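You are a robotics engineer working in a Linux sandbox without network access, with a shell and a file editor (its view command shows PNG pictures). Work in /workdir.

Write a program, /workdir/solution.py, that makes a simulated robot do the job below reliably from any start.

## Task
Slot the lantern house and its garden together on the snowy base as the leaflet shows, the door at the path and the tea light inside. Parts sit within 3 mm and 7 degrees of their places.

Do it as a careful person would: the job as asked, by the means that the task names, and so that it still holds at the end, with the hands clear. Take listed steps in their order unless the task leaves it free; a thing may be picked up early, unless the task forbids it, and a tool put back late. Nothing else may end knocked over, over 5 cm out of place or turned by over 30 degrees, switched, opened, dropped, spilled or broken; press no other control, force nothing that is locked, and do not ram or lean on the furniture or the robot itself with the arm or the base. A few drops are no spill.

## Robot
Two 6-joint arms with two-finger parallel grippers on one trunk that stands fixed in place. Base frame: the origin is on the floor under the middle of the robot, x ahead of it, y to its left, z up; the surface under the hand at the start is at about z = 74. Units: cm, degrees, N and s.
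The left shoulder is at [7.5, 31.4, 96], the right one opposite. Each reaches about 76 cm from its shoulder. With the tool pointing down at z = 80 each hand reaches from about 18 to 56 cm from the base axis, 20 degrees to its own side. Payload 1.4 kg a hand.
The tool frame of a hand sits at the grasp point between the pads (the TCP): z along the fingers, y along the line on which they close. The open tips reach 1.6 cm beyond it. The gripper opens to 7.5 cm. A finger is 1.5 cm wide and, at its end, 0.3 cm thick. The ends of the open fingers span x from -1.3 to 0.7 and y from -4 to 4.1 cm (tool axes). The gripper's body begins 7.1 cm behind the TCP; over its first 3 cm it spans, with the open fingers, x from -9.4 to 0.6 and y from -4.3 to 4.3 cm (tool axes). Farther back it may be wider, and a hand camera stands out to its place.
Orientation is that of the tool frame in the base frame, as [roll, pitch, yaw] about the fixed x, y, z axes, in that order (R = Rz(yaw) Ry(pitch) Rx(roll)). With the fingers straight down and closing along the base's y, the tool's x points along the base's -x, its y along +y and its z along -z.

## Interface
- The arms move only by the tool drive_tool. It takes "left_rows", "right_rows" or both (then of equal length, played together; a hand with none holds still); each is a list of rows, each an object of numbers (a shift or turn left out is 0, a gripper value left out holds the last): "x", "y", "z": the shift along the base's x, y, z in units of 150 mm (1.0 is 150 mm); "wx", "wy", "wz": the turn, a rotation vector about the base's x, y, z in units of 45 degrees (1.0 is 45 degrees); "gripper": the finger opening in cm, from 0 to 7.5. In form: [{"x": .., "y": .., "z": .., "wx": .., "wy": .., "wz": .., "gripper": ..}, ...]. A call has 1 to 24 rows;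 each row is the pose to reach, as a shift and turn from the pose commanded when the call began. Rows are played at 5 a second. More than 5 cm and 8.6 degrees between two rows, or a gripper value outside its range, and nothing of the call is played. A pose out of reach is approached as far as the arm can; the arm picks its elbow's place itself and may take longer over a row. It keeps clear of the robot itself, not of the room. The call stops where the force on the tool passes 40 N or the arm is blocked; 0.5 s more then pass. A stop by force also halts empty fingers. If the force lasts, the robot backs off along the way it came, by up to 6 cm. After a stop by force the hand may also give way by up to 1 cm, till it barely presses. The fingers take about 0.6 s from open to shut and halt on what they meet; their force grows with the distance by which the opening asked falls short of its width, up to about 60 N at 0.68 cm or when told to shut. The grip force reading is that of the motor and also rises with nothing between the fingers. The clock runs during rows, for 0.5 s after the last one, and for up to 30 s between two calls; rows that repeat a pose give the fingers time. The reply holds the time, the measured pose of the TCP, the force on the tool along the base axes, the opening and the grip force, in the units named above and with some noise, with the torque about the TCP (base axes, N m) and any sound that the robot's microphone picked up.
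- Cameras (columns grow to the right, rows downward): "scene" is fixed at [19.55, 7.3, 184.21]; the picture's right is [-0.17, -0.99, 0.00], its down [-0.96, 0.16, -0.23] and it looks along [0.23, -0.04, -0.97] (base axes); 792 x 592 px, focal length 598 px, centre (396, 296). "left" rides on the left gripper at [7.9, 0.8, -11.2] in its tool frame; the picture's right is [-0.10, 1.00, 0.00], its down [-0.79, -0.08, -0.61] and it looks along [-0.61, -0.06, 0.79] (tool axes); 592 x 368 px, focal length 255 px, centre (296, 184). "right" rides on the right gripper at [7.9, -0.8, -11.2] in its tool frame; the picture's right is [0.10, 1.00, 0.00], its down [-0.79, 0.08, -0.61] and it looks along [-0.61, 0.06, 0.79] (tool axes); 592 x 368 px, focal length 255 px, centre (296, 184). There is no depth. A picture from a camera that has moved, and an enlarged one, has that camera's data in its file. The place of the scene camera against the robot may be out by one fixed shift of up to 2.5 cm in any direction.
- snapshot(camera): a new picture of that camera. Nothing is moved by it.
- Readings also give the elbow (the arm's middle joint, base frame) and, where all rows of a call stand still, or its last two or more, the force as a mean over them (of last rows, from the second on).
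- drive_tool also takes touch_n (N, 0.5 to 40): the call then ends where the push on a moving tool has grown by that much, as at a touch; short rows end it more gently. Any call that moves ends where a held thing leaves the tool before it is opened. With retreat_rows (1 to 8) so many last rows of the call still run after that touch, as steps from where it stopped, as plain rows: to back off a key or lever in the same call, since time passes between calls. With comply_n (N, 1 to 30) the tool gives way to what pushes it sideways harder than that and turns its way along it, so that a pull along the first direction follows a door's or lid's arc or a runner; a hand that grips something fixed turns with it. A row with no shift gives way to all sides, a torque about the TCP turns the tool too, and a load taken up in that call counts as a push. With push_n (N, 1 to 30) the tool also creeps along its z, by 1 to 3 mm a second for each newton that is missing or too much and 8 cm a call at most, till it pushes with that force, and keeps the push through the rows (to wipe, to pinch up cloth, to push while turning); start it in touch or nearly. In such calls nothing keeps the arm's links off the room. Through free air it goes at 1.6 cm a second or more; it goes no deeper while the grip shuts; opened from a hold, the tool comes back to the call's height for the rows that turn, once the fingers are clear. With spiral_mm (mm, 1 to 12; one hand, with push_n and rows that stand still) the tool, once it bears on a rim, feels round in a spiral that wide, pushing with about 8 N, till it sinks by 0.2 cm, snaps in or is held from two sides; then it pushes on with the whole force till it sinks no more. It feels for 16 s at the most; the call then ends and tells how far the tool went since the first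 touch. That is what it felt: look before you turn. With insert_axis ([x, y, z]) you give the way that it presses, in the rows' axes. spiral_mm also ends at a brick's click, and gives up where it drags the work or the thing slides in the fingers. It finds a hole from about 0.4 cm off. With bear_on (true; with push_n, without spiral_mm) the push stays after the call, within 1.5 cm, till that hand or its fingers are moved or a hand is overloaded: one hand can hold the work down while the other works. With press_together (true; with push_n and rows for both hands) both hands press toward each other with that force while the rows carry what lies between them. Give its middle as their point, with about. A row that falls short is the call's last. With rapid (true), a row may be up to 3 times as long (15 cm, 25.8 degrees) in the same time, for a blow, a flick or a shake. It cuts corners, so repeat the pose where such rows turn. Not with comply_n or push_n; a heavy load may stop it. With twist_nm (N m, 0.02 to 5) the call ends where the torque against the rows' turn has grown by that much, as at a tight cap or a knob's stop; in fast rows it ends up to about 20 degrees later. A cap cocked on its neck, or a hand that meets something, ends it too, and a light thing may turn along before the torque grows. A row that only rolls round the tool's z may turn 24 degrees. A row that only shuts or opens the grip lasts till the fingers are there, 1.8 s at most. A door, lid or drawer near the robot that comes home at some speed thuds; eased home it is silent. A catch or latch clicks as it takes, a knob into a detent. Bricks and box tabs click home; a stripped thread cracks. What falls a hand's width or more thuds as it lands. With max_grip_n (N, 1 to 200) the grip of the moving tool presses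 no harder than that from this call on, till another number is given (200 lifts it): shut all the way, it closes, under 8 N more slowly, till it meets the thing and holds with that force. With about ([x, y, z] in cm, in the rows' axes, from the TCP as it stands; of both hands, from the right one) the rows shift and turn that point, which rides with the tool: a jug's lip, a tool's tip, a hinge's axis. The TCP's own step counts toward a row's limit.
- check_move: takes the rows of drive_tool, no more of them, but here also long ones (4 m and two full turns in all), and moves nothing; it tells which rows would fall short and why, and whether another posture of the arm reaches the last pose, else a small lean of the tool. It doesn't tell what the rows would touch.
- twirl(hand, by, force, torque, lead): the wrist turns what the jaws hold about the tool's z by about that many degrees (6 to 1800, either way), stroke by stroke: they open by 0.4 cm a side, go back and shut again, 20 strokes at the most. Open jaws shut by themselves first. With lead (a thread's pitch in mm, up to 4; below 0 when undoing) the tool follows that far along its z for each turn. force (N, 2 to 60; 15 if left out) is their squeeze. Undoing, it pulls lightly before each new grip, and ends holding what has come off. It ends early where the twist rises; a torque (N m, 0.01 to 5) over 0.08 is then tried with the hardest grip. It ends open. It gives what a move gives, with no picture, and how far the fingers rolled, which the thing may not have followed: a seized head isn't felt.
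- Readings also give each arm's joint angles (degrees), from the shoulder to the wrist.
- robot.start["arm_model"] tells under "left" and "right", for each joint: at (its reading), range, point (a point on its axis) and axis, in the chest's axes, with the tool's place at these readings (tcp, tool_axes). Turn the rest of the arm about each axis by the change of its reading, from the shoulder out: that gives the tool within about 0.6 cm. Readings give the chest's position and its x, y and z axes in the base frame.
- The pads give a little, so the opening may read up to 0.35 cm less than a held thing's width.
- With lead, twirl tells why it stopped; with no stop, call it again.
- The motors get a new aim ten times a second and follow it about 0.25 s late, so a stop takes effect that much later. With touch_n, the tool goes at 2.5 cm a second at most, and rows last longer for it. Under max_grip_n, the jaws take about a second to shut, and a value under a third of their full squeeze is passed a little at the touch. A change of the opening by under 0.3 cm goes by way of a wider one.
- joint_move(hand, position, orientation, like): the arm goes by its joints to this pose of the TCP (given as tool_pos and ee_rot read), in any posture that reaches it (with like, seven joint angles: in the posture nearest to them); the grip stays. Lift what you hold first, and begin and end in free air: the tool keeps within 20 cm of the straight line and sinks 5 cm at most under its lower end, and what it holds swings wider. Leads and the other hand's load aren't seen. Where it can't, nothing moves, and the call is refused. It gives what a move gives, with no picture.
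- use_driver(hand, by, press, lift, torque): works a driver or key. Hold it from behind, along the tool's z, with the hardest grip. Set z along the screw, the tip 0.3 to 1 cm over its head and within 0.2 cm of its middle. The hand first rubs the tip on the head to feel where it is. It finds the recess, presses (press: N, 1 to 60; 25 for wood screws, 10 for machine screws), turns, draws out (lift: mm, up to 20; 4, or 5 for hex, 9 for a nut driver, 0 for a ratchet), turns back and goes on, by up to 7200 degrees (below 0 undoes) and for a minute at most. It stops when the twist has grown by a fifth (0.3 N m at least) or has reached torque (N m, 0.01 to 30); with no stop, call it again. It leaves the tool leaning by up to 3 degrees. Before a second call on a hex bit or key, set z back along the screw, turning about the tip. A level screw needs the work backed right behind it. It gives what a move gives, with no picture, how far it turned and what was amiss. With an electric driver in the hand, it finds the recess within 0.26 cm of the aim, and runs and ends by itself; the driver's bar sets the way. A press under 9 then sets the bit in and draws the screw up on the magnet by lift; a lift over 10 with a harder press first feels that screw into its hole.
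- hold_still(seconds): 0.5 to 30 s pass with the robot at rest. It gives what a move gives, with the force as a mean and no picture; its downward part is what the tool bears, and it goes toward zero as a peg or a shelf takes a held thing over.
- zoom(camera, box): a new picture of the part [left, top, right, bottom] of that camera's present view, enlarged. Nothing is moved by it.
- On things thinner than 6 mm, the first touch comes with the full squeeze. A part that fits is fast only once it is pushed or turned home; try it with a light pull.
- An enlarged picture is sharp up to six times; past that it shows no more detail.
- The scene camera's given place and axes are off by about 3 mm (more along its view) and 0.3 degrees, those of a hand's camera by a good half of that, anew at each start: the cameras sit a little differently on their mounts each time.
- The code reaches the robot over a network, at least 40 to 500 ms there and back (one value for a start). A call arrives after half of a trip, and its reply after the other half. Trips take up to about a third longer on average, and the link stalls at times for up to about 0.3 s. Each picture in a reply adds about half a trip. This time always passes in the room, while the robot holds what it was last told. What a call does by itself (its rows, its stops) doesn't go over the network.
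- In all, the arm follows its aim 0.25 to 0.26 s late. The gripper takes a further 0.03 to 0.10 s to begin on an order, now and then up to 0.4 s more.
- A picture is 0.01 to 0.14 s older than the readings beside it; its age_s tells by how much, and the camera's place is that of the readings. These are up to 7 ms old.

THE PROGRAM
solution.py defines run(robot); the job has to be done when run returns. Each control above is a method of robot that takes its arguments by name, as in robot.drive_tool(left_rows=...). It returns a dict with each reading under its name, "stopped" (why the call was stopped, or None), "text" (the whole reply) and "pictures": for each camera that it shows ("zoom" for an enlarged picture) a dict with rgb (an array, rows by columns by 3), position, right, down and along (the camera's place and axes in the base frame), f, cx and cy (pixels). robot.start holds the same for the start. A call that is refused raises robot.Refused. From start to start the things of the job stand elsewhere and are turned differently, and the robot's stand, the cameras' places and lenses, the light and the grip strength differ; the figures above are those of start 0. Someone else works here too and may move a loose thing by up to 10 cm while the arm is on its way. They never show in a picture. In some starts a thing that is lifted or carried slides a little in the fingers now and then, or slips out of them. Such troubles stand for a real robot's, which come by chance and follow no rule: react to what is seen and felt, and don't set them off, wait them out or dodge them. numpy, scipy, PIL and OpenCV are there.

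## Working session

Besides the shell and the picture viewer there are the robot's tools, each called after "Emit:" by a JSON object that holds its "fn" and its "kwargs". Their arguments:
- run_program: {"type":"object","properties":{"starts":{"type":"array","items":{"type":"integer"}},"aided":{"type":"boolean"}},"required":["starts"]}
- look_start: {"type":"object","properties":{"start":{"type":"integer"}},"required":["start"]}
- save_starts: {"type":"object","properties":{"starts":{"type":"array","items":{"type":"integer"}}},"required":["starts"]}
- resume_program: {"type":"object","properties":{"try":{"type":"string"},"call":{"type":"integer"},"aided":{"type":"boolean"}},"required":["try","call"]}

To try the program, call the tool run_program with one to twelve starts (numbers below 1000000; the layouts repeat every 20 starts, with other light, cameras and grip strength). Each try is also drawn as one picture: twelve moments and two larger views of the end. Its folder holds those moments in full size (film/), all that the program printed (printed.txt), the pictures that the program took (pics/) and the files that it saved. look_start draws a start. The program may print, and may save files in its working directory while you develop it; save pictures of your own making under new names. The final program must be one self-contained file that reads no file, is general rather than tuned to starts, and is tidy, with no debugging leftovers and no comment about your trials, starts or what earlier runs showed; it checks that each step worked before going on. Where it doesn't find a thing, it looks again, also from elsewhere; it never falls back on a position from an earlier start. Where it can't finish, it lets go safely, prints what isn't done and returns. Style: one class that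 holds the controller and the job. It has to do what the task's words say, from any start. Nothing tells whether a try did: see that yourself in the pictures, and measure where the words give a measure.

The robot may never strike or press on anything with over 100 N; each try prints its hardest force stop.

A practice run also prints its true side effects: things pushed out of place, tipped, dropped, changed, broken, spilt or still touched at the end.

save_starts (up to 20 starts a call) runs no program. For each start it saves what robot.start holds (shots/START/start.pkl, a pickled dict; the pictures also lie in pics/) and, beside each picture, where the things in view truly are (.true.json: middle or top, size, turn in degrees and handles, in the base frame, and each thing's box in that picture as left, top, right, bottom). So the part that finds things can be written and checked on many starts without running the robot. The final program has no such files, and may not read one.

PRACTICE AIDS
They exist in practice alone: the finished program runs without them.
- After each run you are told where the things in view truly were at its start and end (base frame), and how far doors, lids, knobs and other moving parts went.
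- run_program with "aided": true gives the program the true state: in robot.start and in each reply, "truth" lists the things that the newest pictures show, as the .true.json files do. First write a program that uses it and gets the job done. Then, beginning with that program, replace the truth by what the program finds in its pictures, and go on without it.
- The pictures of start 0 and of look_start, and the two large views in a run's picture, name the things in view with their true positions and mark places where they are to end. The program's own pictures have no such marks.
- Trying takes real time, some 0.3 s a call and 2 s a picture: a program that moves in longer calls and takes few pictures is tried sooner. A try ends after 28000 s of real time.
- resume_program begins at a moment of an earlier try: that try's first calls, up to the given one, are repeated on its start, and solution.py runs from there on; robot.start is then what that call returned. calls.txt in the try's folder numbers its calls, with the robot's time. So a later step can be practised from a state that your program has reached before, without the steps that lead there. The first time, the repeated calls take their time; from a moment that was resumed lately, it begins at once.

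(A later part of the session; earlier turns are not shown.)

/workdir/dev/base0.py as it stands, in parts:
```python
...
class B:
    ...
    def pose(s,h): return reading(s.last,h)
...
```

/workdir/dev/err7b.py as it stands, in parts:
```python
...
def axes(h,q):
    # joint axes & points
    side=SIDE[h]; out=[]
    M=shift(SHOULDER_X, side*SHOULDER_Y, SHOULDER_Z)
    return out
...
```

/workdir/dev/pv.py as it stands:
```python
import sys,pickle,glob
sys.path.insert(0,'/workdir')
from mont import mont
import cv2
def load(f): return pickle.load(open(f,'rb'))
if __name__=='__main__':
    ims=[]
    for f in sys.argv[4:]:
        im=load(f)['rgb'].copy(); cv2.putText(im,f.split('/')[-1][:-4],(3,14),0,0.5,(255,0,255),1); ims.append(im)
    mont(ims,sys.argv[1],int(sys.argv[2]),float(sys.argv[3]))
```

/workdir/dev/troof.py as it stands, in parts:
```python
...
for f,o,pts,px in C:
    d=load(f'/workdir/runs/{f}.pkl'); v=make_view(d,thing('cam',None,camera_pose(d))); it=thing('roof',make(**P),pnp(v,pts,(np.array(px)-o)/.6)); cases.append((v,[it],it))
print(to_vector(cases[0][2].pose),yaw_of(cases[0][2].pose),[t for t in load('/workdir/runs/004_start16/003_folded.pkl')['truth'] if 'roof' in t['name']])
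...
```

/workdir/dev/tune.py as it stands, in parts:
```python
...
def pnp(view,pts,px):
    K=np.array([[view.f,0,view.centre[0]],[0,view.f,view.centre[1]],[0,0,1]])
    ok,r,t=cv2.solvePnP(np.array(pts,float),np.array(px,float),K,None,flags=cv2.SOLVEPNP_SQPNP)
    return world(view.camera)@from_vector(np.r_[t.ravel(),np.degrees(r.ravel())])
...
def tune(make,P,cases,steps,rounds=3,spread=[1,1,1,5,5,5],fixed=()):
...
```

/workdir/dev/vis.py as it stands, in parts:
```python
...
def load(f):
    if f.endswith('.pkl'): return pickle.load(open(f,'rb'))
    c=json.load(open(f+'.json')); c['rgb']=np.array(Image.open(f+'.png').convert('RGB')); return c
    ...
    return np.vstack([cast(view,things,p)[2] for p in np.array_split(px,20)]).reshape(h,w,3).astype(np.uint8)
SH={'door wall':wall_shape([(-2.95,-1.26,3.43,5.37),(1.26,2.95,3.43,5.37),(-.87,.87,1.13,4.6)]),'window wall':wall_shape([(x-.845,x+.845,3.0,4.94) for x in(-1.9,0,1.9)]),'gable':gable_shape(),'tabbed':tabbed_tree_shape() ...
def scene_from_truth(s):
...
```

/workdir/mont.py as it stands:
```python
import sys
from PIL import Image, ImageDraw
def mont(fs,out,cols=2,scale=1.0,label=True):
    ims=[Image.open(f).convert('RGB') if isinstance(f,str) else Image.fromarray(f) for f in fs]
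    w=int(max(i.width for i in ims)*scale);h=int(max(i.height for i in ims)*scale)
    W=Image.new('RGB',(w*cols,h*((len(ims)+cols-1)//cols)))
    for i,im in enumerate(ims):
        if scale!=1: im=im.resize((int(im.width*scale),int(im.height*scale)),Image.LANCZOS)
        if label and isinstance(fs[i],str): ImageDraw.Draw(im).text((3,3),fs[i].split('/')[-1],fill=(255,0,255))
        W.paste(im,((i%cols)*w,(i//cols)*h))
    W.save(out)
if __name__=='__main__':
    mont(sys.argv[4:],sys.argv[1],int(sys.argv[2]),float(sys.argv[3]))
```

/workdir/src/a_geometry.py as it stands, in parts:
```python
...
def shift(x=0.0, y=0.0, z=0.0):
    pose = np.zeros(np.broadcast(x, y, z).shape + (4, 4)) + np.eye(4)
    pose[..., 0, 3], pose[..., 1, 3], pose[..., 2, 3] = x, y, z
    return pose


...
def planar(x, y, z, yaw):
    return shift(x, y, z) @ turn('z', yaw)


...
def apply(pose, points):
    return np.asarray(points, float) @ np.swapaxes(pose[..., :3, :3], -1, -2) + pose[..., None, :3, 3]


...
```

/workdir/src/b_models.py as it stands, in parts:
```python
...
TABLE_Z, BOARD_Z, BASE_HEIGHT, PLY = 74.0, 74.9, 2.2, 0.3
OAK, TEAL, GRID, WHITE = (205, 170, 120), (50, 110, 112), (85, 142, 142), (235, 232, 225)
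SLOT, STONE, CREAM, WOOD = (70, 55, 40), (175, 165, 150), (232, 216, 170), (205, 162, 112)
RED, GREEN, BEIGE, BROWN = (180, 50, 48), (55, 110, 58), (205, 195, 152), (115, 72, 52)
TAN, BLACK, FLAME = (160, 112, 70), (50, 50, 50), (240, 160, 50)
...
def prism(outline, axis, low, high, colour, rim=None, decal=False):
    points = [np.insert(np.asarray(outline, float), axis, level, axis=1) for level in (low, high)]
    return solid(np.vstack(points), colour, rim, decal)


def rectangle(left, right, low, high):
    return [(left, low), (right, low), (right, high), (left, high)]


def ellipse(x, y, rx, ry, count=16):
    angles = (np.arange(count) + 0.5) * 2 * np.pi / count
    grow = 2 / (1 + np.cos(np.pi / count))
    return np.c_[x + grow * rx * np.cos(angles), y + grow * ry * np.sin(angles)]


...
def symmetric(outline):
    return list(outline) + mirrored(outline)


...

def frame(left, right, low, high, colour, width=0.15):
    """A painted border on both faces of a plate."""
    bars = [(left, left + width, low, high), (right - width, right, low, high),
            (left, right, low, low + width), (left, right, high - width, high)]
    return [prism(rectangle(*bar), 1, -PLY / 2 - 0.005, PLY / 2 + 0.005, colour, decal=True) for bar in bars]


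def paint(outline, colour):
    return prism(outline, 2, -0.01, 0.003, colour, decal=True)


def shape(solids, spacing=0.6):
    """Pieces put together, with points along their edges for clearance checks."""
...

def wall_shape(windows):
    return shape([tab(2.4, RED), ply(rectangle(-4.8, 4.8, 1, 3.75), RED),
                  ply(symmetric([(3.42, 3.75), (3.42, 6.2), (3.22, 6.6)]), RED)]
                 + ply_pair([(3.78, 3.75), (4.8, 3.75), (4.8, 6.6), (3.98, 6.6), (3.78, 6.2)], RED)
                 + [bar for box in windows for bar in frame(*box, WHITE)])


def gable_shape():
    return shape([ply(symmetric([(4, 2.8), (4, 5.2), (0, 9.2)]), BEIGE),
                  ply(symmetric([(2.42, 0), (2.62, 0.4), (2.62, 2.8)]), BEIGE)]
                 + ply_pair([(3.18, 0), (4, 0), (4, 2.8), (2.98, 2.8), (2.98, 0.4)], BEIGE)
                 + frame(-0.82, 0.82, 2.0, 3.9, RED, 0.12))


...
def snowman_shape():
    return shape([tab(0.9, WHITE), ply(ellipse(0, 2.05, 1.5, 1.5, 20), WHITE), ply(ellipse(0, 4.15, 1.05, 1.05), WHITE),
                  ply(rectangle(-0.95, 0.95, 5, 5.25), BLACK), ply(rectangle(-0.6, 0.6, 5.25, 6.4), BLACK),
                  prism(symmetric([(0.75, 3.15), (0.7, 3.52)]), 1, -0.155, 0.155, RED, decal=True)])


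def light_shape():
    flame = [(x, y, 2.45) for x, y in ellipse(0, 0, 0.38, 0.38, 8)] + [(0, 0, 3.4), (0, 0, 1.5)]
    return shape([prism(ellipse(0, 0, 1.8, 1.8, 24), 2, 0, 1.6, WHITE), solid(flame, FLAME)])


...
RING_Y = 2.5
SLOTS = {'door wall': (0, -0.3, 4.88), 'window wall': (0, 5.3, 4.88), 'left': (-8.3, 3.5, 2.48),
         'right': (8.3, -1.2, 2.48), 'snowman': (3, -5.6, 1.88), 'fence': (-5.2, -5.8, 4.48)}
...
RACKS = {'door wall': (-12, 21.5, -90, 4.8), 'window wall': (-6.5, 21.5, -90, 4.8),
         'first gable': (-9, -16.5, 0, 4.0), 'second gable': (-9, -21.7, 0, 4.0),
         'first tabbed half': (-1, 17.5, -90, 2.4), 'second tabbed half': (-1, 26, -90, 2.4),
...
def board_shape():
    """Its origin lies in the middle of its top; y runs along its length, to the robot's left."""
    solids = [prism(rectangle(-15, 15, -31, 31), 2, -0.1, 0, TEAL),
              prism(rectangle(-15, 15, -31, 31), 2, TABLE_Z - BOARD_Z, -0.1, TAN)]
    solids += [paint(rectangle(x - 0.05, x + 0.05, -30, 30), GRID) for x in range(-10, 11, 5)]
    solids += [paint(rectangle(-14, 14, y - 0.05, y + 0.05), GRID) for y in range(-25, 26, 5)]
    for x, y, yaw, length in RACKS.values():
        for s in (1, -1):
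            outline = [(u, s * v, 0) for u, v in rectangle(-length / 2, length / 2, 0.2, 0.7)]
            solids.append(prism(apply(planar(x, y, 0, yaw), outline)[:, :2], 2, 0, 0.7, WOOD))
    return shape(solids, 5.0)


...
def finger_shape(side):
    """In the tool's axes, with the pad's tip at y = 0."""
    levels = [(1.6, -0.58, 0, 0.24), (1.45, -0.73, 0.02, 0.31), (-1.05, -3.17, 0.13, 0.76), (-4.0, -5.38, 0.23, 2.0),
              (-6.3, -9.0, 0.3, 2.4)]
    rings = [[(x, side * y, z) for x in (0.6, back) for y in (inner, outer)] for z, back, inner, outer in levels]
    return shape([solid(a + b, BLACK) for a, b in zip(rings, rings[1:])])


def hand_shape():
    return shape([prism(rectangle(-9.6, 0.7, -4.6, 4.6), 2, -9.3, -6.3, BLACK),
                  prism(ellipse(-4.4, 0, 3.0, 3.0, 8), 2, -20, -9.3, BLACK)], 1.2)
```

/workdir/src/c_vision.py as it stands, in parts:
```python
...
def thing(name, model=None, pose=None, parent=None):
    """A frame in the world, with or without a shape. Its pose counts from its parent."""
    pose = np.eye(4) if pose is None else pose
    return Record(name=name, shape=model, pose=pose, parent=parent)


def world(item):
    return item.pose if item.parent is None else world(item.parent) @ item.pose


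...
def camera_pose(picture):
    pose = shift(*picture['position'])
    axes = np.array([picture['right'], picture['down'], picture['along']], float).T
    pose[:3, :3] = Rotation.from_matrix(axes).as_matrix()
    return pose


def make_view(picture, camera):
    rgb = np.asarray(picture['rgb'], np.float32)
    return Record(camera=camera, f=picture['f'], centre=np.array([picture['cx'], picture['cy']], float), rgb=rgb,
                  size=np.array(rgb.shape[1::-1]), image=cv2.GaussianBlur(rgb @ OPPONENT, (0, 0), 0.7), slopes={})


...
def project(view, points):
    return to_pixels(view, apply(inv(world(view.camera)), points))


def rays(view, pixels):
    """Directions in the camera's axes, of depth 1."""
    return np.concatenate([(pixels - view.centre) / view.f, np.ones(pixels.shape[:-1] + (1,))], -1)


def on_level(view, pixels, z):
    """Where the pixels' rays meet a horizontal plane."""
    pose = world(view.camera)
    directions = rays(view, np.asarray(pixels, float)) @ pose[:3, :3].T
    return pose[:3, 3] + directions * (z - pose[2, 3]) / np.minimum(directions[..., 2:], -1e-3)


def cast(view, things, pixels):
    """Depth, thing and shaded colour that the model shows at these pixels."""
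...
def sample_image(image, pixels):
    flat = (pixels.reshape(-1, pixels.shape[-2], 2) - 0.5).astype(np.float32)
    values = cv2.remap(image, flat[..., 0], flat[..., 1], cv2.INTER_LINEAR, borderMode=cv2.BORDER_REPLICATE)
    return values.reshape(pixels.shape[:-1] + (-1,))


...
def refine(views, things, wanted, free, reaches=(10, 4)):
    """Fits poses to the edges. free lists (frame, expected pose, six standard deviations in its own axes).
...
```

View /workdir/pics/a.png

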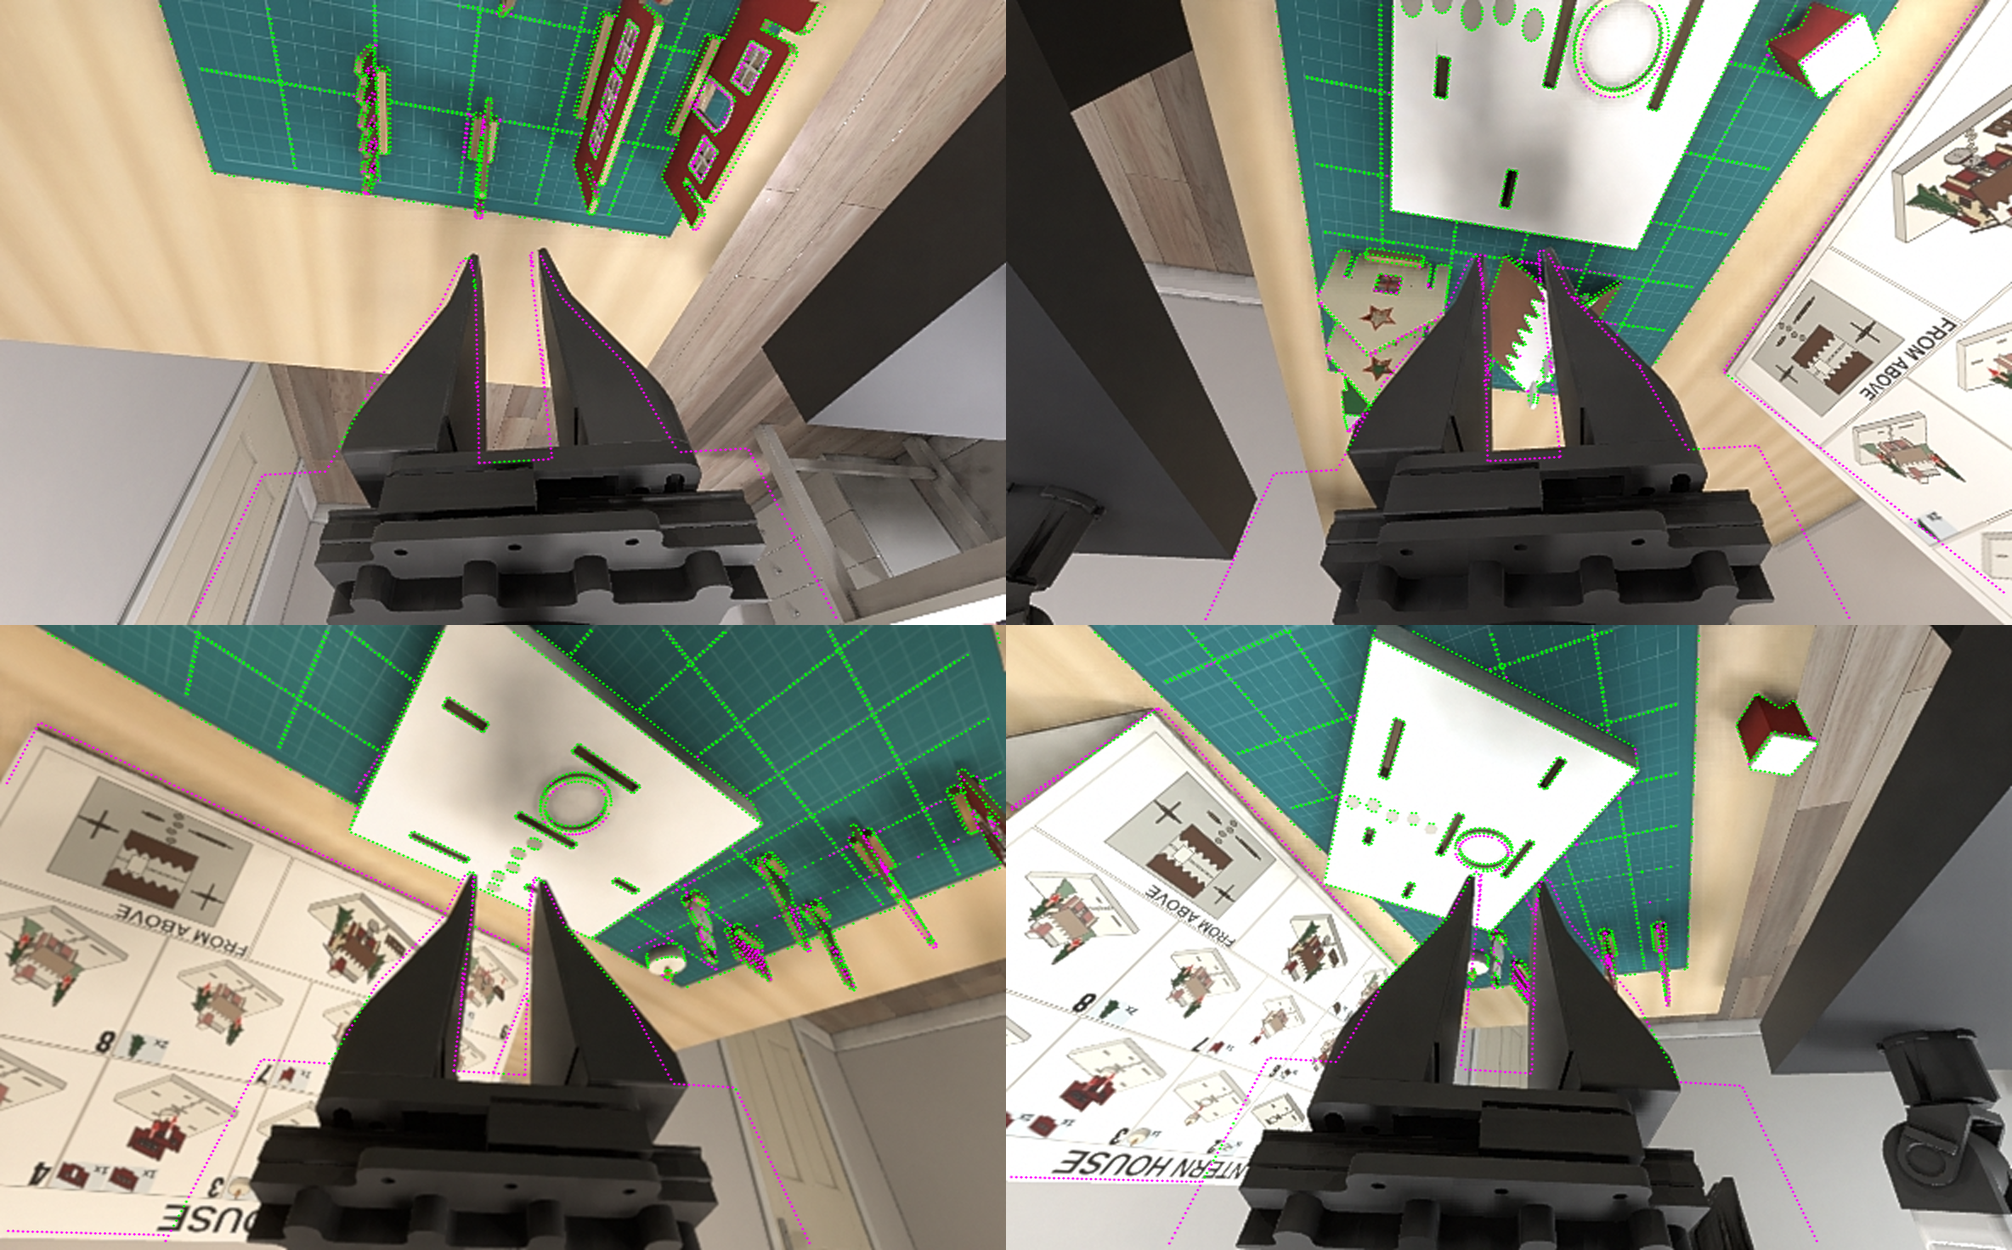

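```bash
cd /workdir; cat > dev/tri.py <<'E'
exec(open('/workdir/dev/vis.py').read())
def V(st,idx):
    D=pickle.load(open(f'/workdir/dev/reg_007_start{st}.pkl','rb')); e=[d for d in D if '/%03d_'%idx in d['f']][0]; d=load(e['f'])
    return make_view(d,thing('cam',None,e['true']@e['mount']))
def ray(v,p,o,m=1):
    p=(np.array(p,float)-o)/1.7; C=world(v.camera); return C[:3,3]*[1,m,1],(C[:3,:3]@rays(v,p))*[1,m,1]
def tri(*R):
    A=0;b=0
    for o,d in R: d=d/norm(d); P=np.eye(3)-np.outer(d,d); A=A+P; b=b+P@o
    x=np.linalg.solve(A,b); return x,[norm(np.cross(x-o,d/norm(d))).round(2) for o,d in R]
a,b,c=V(15,1),V(15,4),V(22,57)
print(tri(ray(a,(763,349),(0,0)),ray(b,(1256,498),(1006,0),-1),ray(c,(1760,1020),(1006,625))))
print(tri(ray(a,(805,423),(0,0)),ray(b,(1235,558),(1006,0),-1),ray(c,(1768,1073),(1006,625))))
print('table',on_level(b,(np.array([[1182,0],[1310,470]])-(1006,0))/1.7,74),on_level(c,(np.array([[1840,625],[1722,1015]])-(1006,625))/1.7,74),on_level(a,(np.array([[0,340],[540,388],[900,10]]))/1.7,74))
E
python3 dev/tri.py
cat > dev/tall.py <<'E'
exec(open('/workdir/dev/tune.py').read())
edge_peaks=agnostic
FS={s:finger_shape(s) for s in(1,-1)}; HS=hand_shape()
cases=[]
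for st in (15,7,22):
    T=scene_from_truth(st%20)
    D=[e for e in pickle.load(open(f'/workdir/dev/reg_007_start{st}.pkl','rb')) if 'pose' in e['f'] and e['sh']>.7]
    for e in D[::4]:
        d=load(e['f']); tool=thing('tool',HS,e['true']); cam=thing('cam',None,e['mount'],tool)
        fing=[thing('f%d'%s,FS[s],shift(y=s*1.2),tool) for s in(1,-1)]
        cases.append((make_view(d,cam),list(T.values())+[tool]+fing,T['board']))
def make(bx,by,ox,oy,h,t,g,dl):
    solids=[prism(rectangle(-bx,bx,-by,by),2,-.1,0,TEAL),prism(rectangle(-bx,bx,-by,by),2,-.9,-.1,TAN)]
    solids+=[paint(rectangle(x+ox-.05,x+ox+.05,-30,30),GRID) for x in range(-10,11,5)]
    solids+=[paint(rectangle(-14,14,y+oy-.05,y+oy+.05),GRID) for y in range(-25,26,5)]
    for x,y,yaw,length in RACKS.values():
        for s in(1,-1):
            o=[(u,s*v,0) for u,v in rectangle(-length/2-dl,length/2+dl,g,t)]
            solids.append(prism(apply(planar(x,y,0,yaw),o)[:,:2],2,0,h,WOOD))
    return shape(solids,5.)
tune(make,dict(bx=15,by=31,ox=0,oy=0,h=.7,t=.7,g=.2,dl=0),cases,(.05,.025),spread=None,fixed=('g',))
E
OMP_NUM_THREADS=1 python3 dev/tall.py; python3 dev/pv.py pics/a.png 4 0.6 runs/004_start16/*held.pkl runs/004_start16/00[0125]*.pkl runs/006_start16/*held.pkl
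```

```text
(array([15.83, 43.77, 78.84]), [np.float64(0.18), np.float64(0.28), np.float64(0.43)])
(array([16.52, 43.15, 85.6 ]), [np.float64(0.13), np.float64(0.11), np.float64(0.18)])
table [[ 19.65   4.18  74.  ]
 [ 19.92 -46.76  74.  ]] [[18.43 -4.16 74.  ]
 [18.93 53.5  74.  ]] [[77.65 58.   74.  ]
 [29.24 57.81 74.  ]
 [18.6  23.62 74.  ]]
0.803 {'bx': 14.95, 'by': 30.9, 'ox': 0.1, 'oy': 0.1, 'h': 0.85, 't': 0.7, 'g': 0.2, 'dl': -0.05}
0.807 {'bx': 14.95, 'by': 30.9, 'ox': 0.12, 'oy': 0.1, 'h': 0.83, 't': 0.67, 'g': 0.2, 'dl': -0.03}
```

View /workdir/pics/a.png

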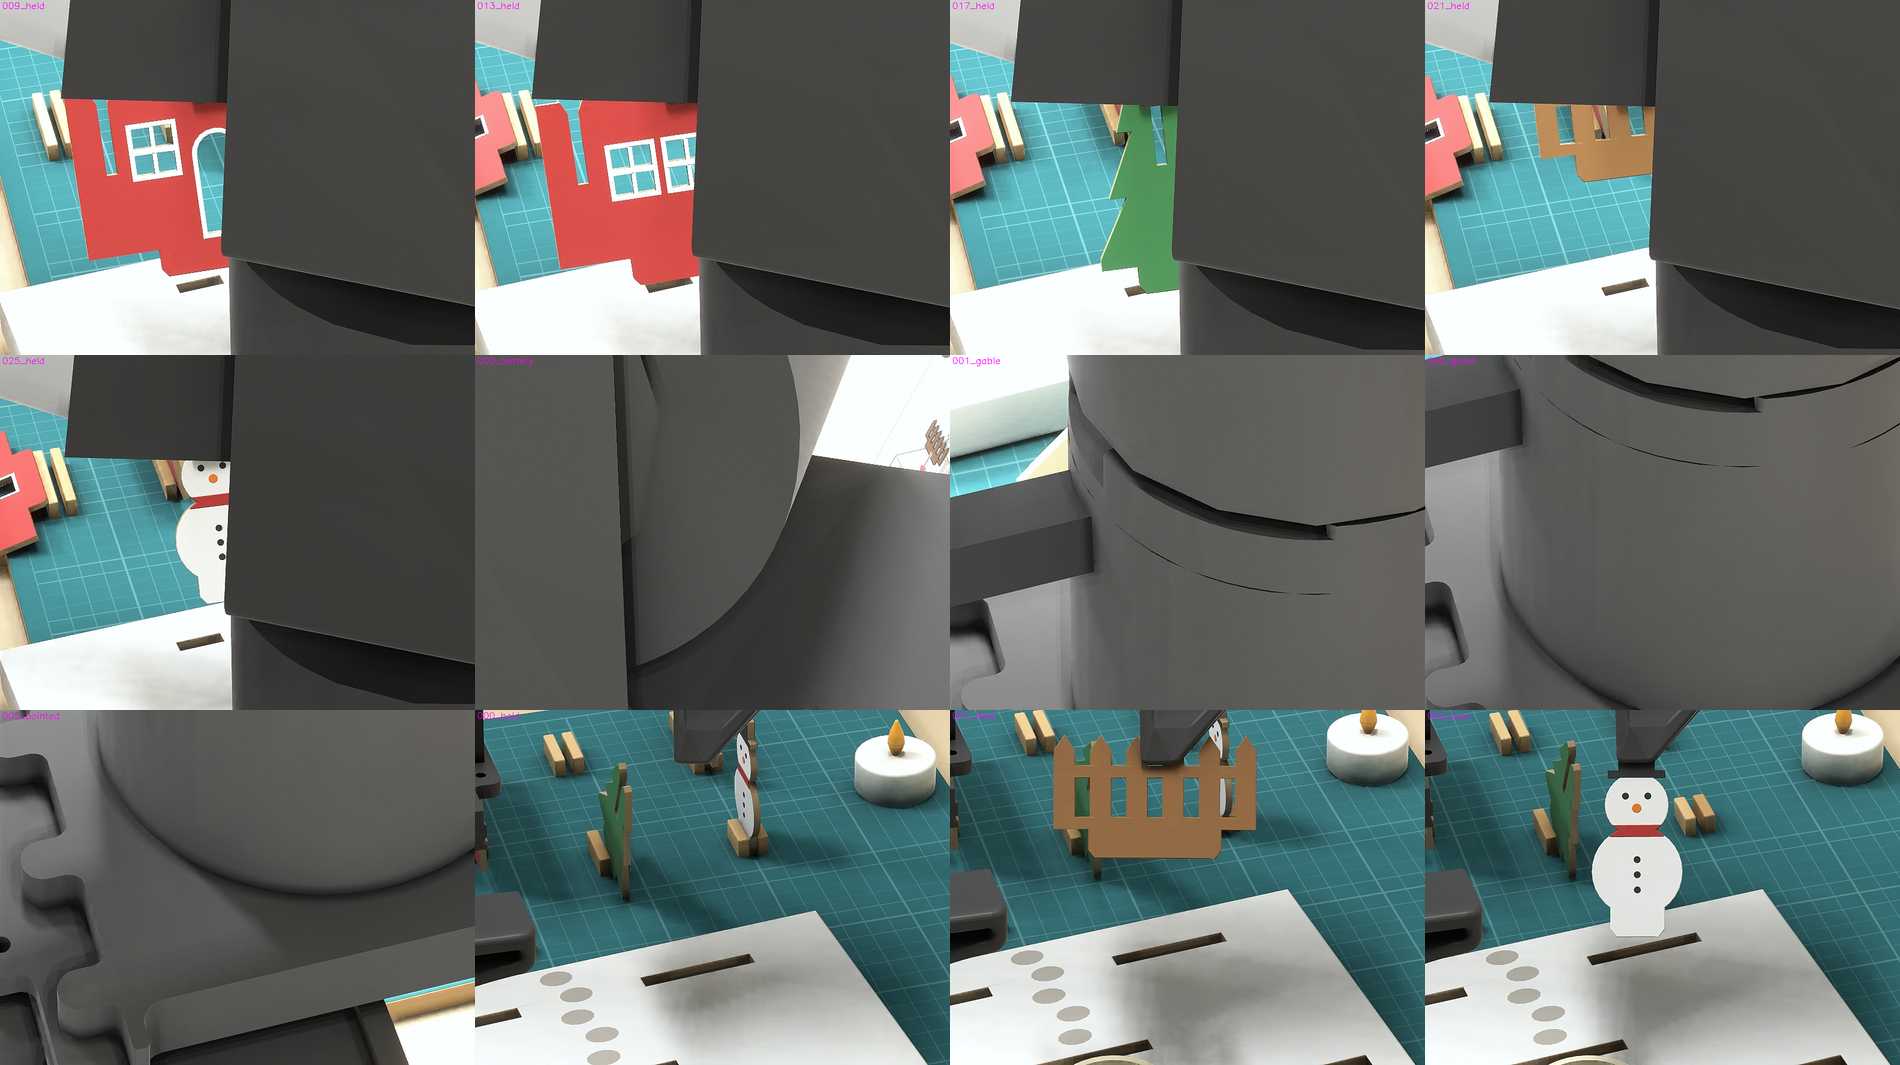

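```bash
cd /workdir; cat > dev/tall2.py <<'E'
exec(open('/workdir/dev/tune.py').read())
def case(f,sh,o,pts,px,sc=.6):
    d=load(f'/workdir/runs/{f}.pkl'); v=make_view(d,thing('cam',None,camera_pose(d))); it=thing('p',sh,pnp(v,[(x,-.15,z) for x,z in pts],(np.array(px)-o)/sc)); return (v,[it],it)
import itertools
def show(v,it,box=(-5.5,5.5,-.5,9.5),k=60):
    xs=np.arange(box[0],box[1],1/k); zs=np.arange(box[3],box[2],-1/k); X,Z=np.meshgrid(xs,zs)
    side=-.15 if (inv(world(it))@world(v.camera))[1,3]<0 else .15
    P=project(v,apply(world(it),np.stack([X,X*0+side,Z],-1).reshape(-1,3))).reshape(X.shape+(2,))
    im=sample_image(v.rgb,P).clip(0,255).astype(np.uint8).copy()
    for a,b in it.shape.edges:
        if abs(a[1]-b[1])<.01: cv2.line(im,(int((a[0]-box[0])*k),int((box[3]-a[2])*k)),(int((b[0]-box[0])*k),int((box[3]-b[2])*k)),(255,0,255),1)
    for z in range(10): cv2.putText(im,str(z),(0,int((box[3]-z)*k)+4),0,.4,(0,0,255))
    return im
ims=[]
C=[case('004_start16/009_held',SH['door wall'],(0,0),[(-4.8,1),(-2.4,1),(-3.6,3.75),(-4.8,6.2),(-2.2,0)],[(89,259),(159,251),(112,175),(67,108),(168,276)]),
case('004_start16/013_held',SH['window wall'],(475,0),[(-4.8,1),(-2.4,1),(-3.6,3.75),(-4.8,6.6),(-2.2,0)],[(560,269),(630,260),(583,184),(537,107),(639,285)]),
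case('004_start16/017_held',SH['tabbed'],(950,0),[(-2.4,1),(-1.2,1),(0,4.35),(-1.9,3.4),(-1.4,5.6),(-1,0)],[(1103,271),(1137,267),(1161,165),(1110,198),(1117,133),(1146,293)])]
for v,th,it in C:
    r=refine([v],th,th,[(it,it.pose.copy(),[1,5,1,10,5,10])],(12,6,4)); ims.append(show(v,it))
FS={s:finger_shape(s) for s in(1,-1)}; HS=hand_shape()
best={}
for st in (15,7,22,44):
    T=scene_from_truth(st%20)
    for e in pickle.load(open(f'/workdir/dev/reg_007_start{st}.pkl','rb')):
        if 'pose' not in e['f'] or e['sh']<.7: continue
        d=load(e['f']); v=make_view(d,thing('cam',None,e['true']@e['mount']))
        for n in('snowman','first gable','second gable','fence'):
            L=inv(world(T[n]))@world(v.camera); p=project(v,apply(world(T[n]),[(0,0,3)]))[0]
            if not(10<p[0]<580 and 10<p[1]<(150 if abs(p[0]-296)<120 else 300)) or (inv(world(v.camera))@world(T[n]))[2,3]<5: continue
            sc=abs(L[1,3])/norm(L[:3,3])**2; key=(n,L[1,3]>0)
            if sc>best.get(key,(0,))[0]: best[key]=(sc,v,T[n])
for k in sorted(best): print(k); ims.append(show(*best[k][1:]))
mont(ims,'pics/a.png',4,.72)
E
python3 dev/tall2.py
```

```text
('fence', np.False_)
('first gable', np.False_)
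('first gable', np.True_)
('second gable', np.False_)
('second gable', np.True_)
('snowman', np.False_)
```

View /workdir/pics/a.png

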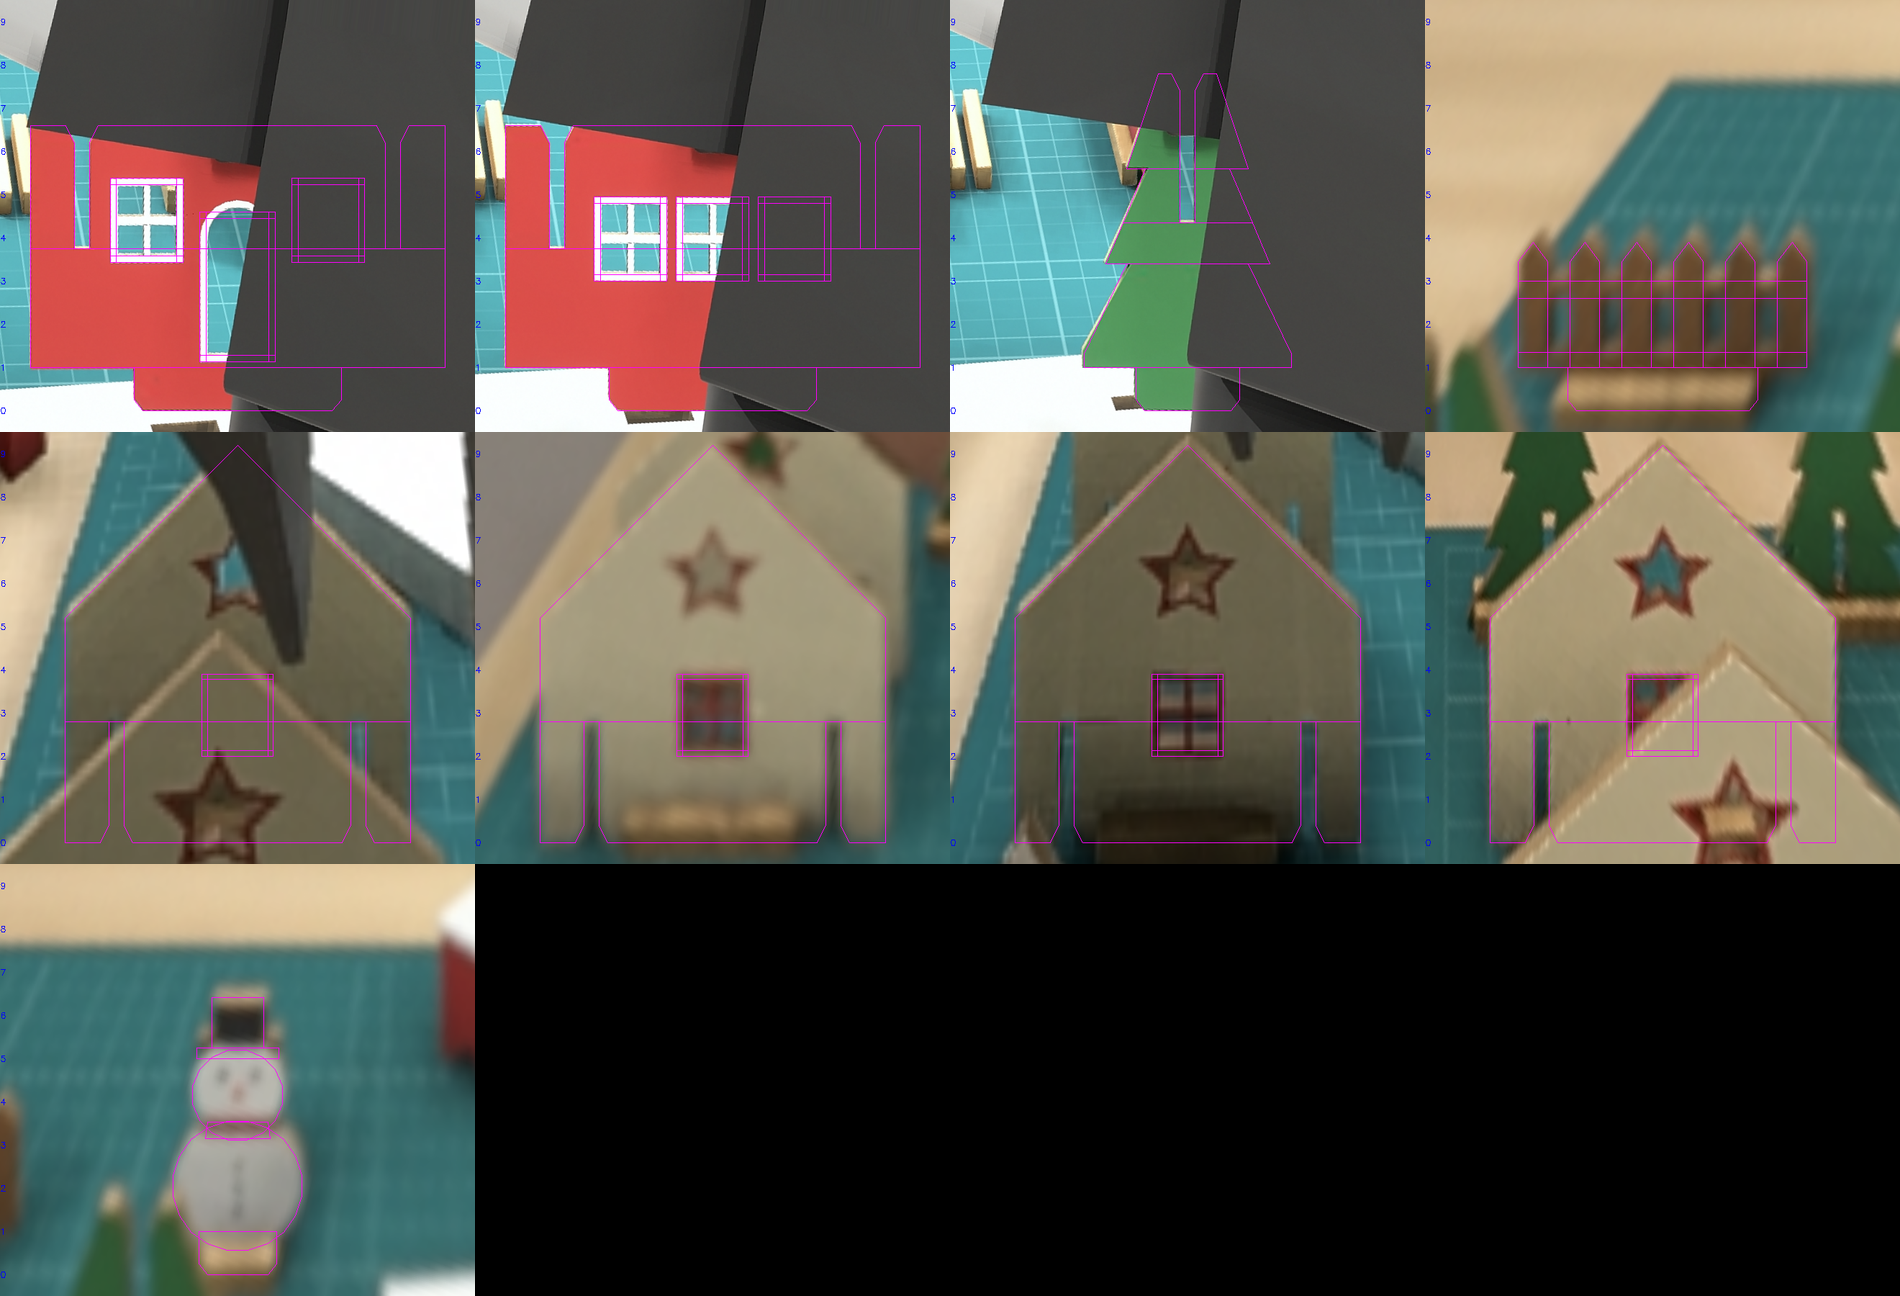

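```bash
cd /workdir; python3 - <<'E'
s=open('/workdir/src/b_models.py').read()
a=s.index("def frame("); b=s.index("def paint(")
s=s[:a]+'''def printed(outline, colour):
    """A mark on both faces of a plate."""
    return prism(outline, 1, -PLY / 2 - 0.005, PLY / 2 + 0.005, colour, decal=True)


'''+s[b:]
s=s.replace('''def wall_shape(windows):
''','''def wall_shape(door):
    if door:
        marks = [np.vstack([ellipse(0, 4, 0.87, 0.87), rectangle(-0.87, 0.87, 1.13, 4)])]
        marks += [rectangle(x - 0.845, x + 0.845, 3.43, 5.37) for x in (-2.1, 2.1)]
    else:
        marks = [rectangle(x - 0.845, x + 0.845, 3, 4.94) for x in (-1.9, 0, 1.9)]
''').replace("+ [bar for box in windows for bar in frame(*box, WHITE)])","+ [printed(mark, WHITE) for mark in marks])")
s=s.replace("+ frame(-0.82, 0.82, 2.0, 3.9, RED, 0.12))","+ [printed(rectangle(-0.82, 0.82, 2, 3.9), RED)])")
s=s.replace("prism(symmetric([(0.75, 3.15), (0.7, 3.52)]), 1, -0.155, 0.155, RED, decal=True)","printed(symmetric([(0.75, 3.15), (0.7, 3.52)]), RED)")
s=s.replace("(x, y, 2.45) for x, y in ellipse(0, 0, 0.38, 0.38, 8)] + [(0, 0, 3.4), (0, 0, 1.5)]","(x, y, z) for x, y in ellipse(0, 0, 0.36, 0.36, 8) for z in (2.3, 2.65)] + [(0, 0, 3.45), (0, 0, 1.6)]")
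s=s.replace("""[prism(rectangle(-15, 15, -31, 31), 2, -0.1, 0, TEAL),
              prism(rectangle(-15, 15, -31, 31), 2, TABLE_Z - BOARD_Z, -0.1, TAN)]""","""[prism(rectangle(-14.95, 14.95, -30.95, 30.95), 2, low, high, colour)
              for low, high, colour in ((-0.1, 0, TEAL), (TABLE_Z - BOARD_Z, -0.1, TAN))]""")
s=s.replace("rectangle(-length / 2, length / 2, 0.2, 0.7)]","rectangle(-length / 2, length / 2, 0.2, 0.68)]").replace("2, 0, 0.7, WOOD))","2, 0, 0.8, WOOD))")
a=s.index("def hand_shape")
s=s[:a]+'''def hand_shape():
    """The gripper's body, the wrist, and the camera on its bracket, in the tool's axes."""
    return shape([prism(rectangle(-9.5, 0.7, -4.4, 4.4), 2, -10.1, -6.6, BLACK),
                  prism(ellipse(-4.4, 0, 3.2, 3.2, 8), 2, -16, -10.1, BLACK),
                  prism(ellipse(-4.4, 0, 4.6, 4.6, 8), 2, -24, -16, BLACK),
                  prism(rectangle(-1.5, 9, -1.5, 1.5), 2, -15.5, -12.8, BLACK),
                  prism(rectangle(6.2, 10.2, -2.5, 2.5), 2, -14, -10, BLACK)], 1.5)


def furniture_shape():
    """The robot's cross-beam and column, with room to spare."""
    return shape([prism(rectangle(-5, 18, -46, 46), 2, 70, 88, BLACK)]
                 + [prism(ellipse(SHOULDER_X, s * SHOULDER_Y, 8, 8, 8), 2, 88, 104, BLACK) for s in (1, -1)], 4.0)
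'''
open('/workdir/src/b_models.py','w').write(s)
s=open('/workdir/dev/vis.py').read()
s=s.replace("wall_shape([(-2.95,-1.26,3.43,5.37),(1.26,2.95,3.43,5.37),(-.87,.87,1.13,4.6)])","wall_shape(True)").replace("wall_shape([(x-.845,x+.845,3.0,4.94) for x in(-1.9,0,1.9)])","wall_shape(False)")
open('/workdir/dev/vis.py','w').write(s)
E
cat > dev/col.py <<'E'
exec(open('/workdir/dev/vis.py').read())
FS={s:finger_shape(s) for s in(1,-1)}; HS=hand_shape()
names=dict(OAK=OAK,TEAL=TEAL,WHITE=WHITE,RED=RED,BROWN=BROWN,GREEN=GREEN,BEIGE=BEIGE,TAN=TAN,BLACK=BLACK)
pal=np.array(list(names.values()),float)
for st in (15,7,22,44):
    T=scene_from_truth(st%20)
    D=[e for e in pickle.load(open(f'/workdir/dev/reg_007_start{st}.pkl','rb')) if 'pose' in e['f'] and e['sh']>.7]
    for h in SIDE:
      acc={k:[] for k in names}
      for e in [e for e in D if e['h']==h]:
        d=load(e['f']); tool=thing('tool',HS,e['true']); cam=thing('cam',None,e['mount'],tool)
        th=list(T.values())+[tool]+[thing('f%d'%s,FS[s],shift(y=s*1.),tool) for s in(1,-1)]
        v=make_view(d,cam); px=np.stack(np.meshgrid(np.arange(2,592,4)+.5,np.arange(2,368,4)+.5),-1).reshape(-1,2)
        dep,own,col=cast(v,th,px); g=on_level(v,px,74); L=apply(inv(T['board'].pose),g)
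        ok=(own>=0)|((abs(L[:,0])<18)&(abs(L[:,1])<38))
        k=norm(col[:,None]/norm(col,axis=1)[:,None,None]-pal/norm(pal,axis=1)[:,None],axis=2); cl=k.argmin(1); ok&=k.min(1)<1e-3
        for i,n in enumerate(names): acc[n].append(v.rgb[px[:,1].astype(int),px[:,0].astype(int)][ok&(cl==i)])
      print(st,h,' '.join('%s%s'%(n,np.median(np.vstack(a),0).astype(int)) for n,a in acc.items() if len(np.vstack(a))>20))
ims=[]
for s in range(20):
    d=load(f'/workdir/shots/{s}/pics/000_scene'); ims.append(d['rgb'])
mont(ims,'pics/a.png',5,.5)
E
python3 dev/col.py
```

```text
15 left OAK[221 195 159] TEAL[ 52 100 103] WHITE[227 224 221] RED[103  41  36] BROWN[106  75  60] GREEN[47 76 48] BEIGE[179 169 143] TAN[88 66 46] BLACK[51 49 46]
15 right OAK[185 156 123] TEAL[45 83 83] WHITE[211 201 192] RED[81 42 34] BROWN[100  69  53] GREEN[34 53 27] BEIGE[92 81 59] TAN[89 67 46] BLACK[40 36 33]
7 left OAK[207 179 138] TEAL[49 94 91] WHITE[238 231 217] RED[105  42  34] GREEN[47 74 44] BEIGE[145 135 104] TAN[92 70 45] BLACK[44 42 37]
7 right OAK[198 166 124] TEAL[50 93 89] WHITE[242 228 209] RED[93 47 35] BROWN[98 67 48] GREEN[32 50 25] BEIGE[95 83 58] TAN[60 59 42] BLACK[39 35 29]
22 left OAK[219 187 145] TEAL[ 53 100  97] WHITE[244 233 216] RED[100  37  30] BROWN[147 105  80] GREEN[45 71 40] BEIGE[179 162 129] TAN[89 65 42] BLACK[49 45 40]
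22 right OAK[203 183 149] TEAL[ 51 101 104] WHITE[246 248 245] RED[85 38 31] BROWN[134  98  79] GREEN[36 62 37] BEIGE[115 107  82] TAN[65 54 36] BLACK[45 44 41]
44 left OAK[211 185 146] TEAL[52 98 98] WHITE[223 219 208] RED[108  44  40] BROWN[120  87  67] GREEN[49 81 49] BEIGE[160 150 121] TAN[96 72 48] BLACK[48 46 42]
44 right OAK[191 180 149] TEAL[ 47 102 107] WHITE[219 231 231] RED[83 40 36] BROWN[99 76 62] GREEN[34 57 35] BEIGE[99 95 74] TAN[63 68 56] BLACK[42 43 41]
```

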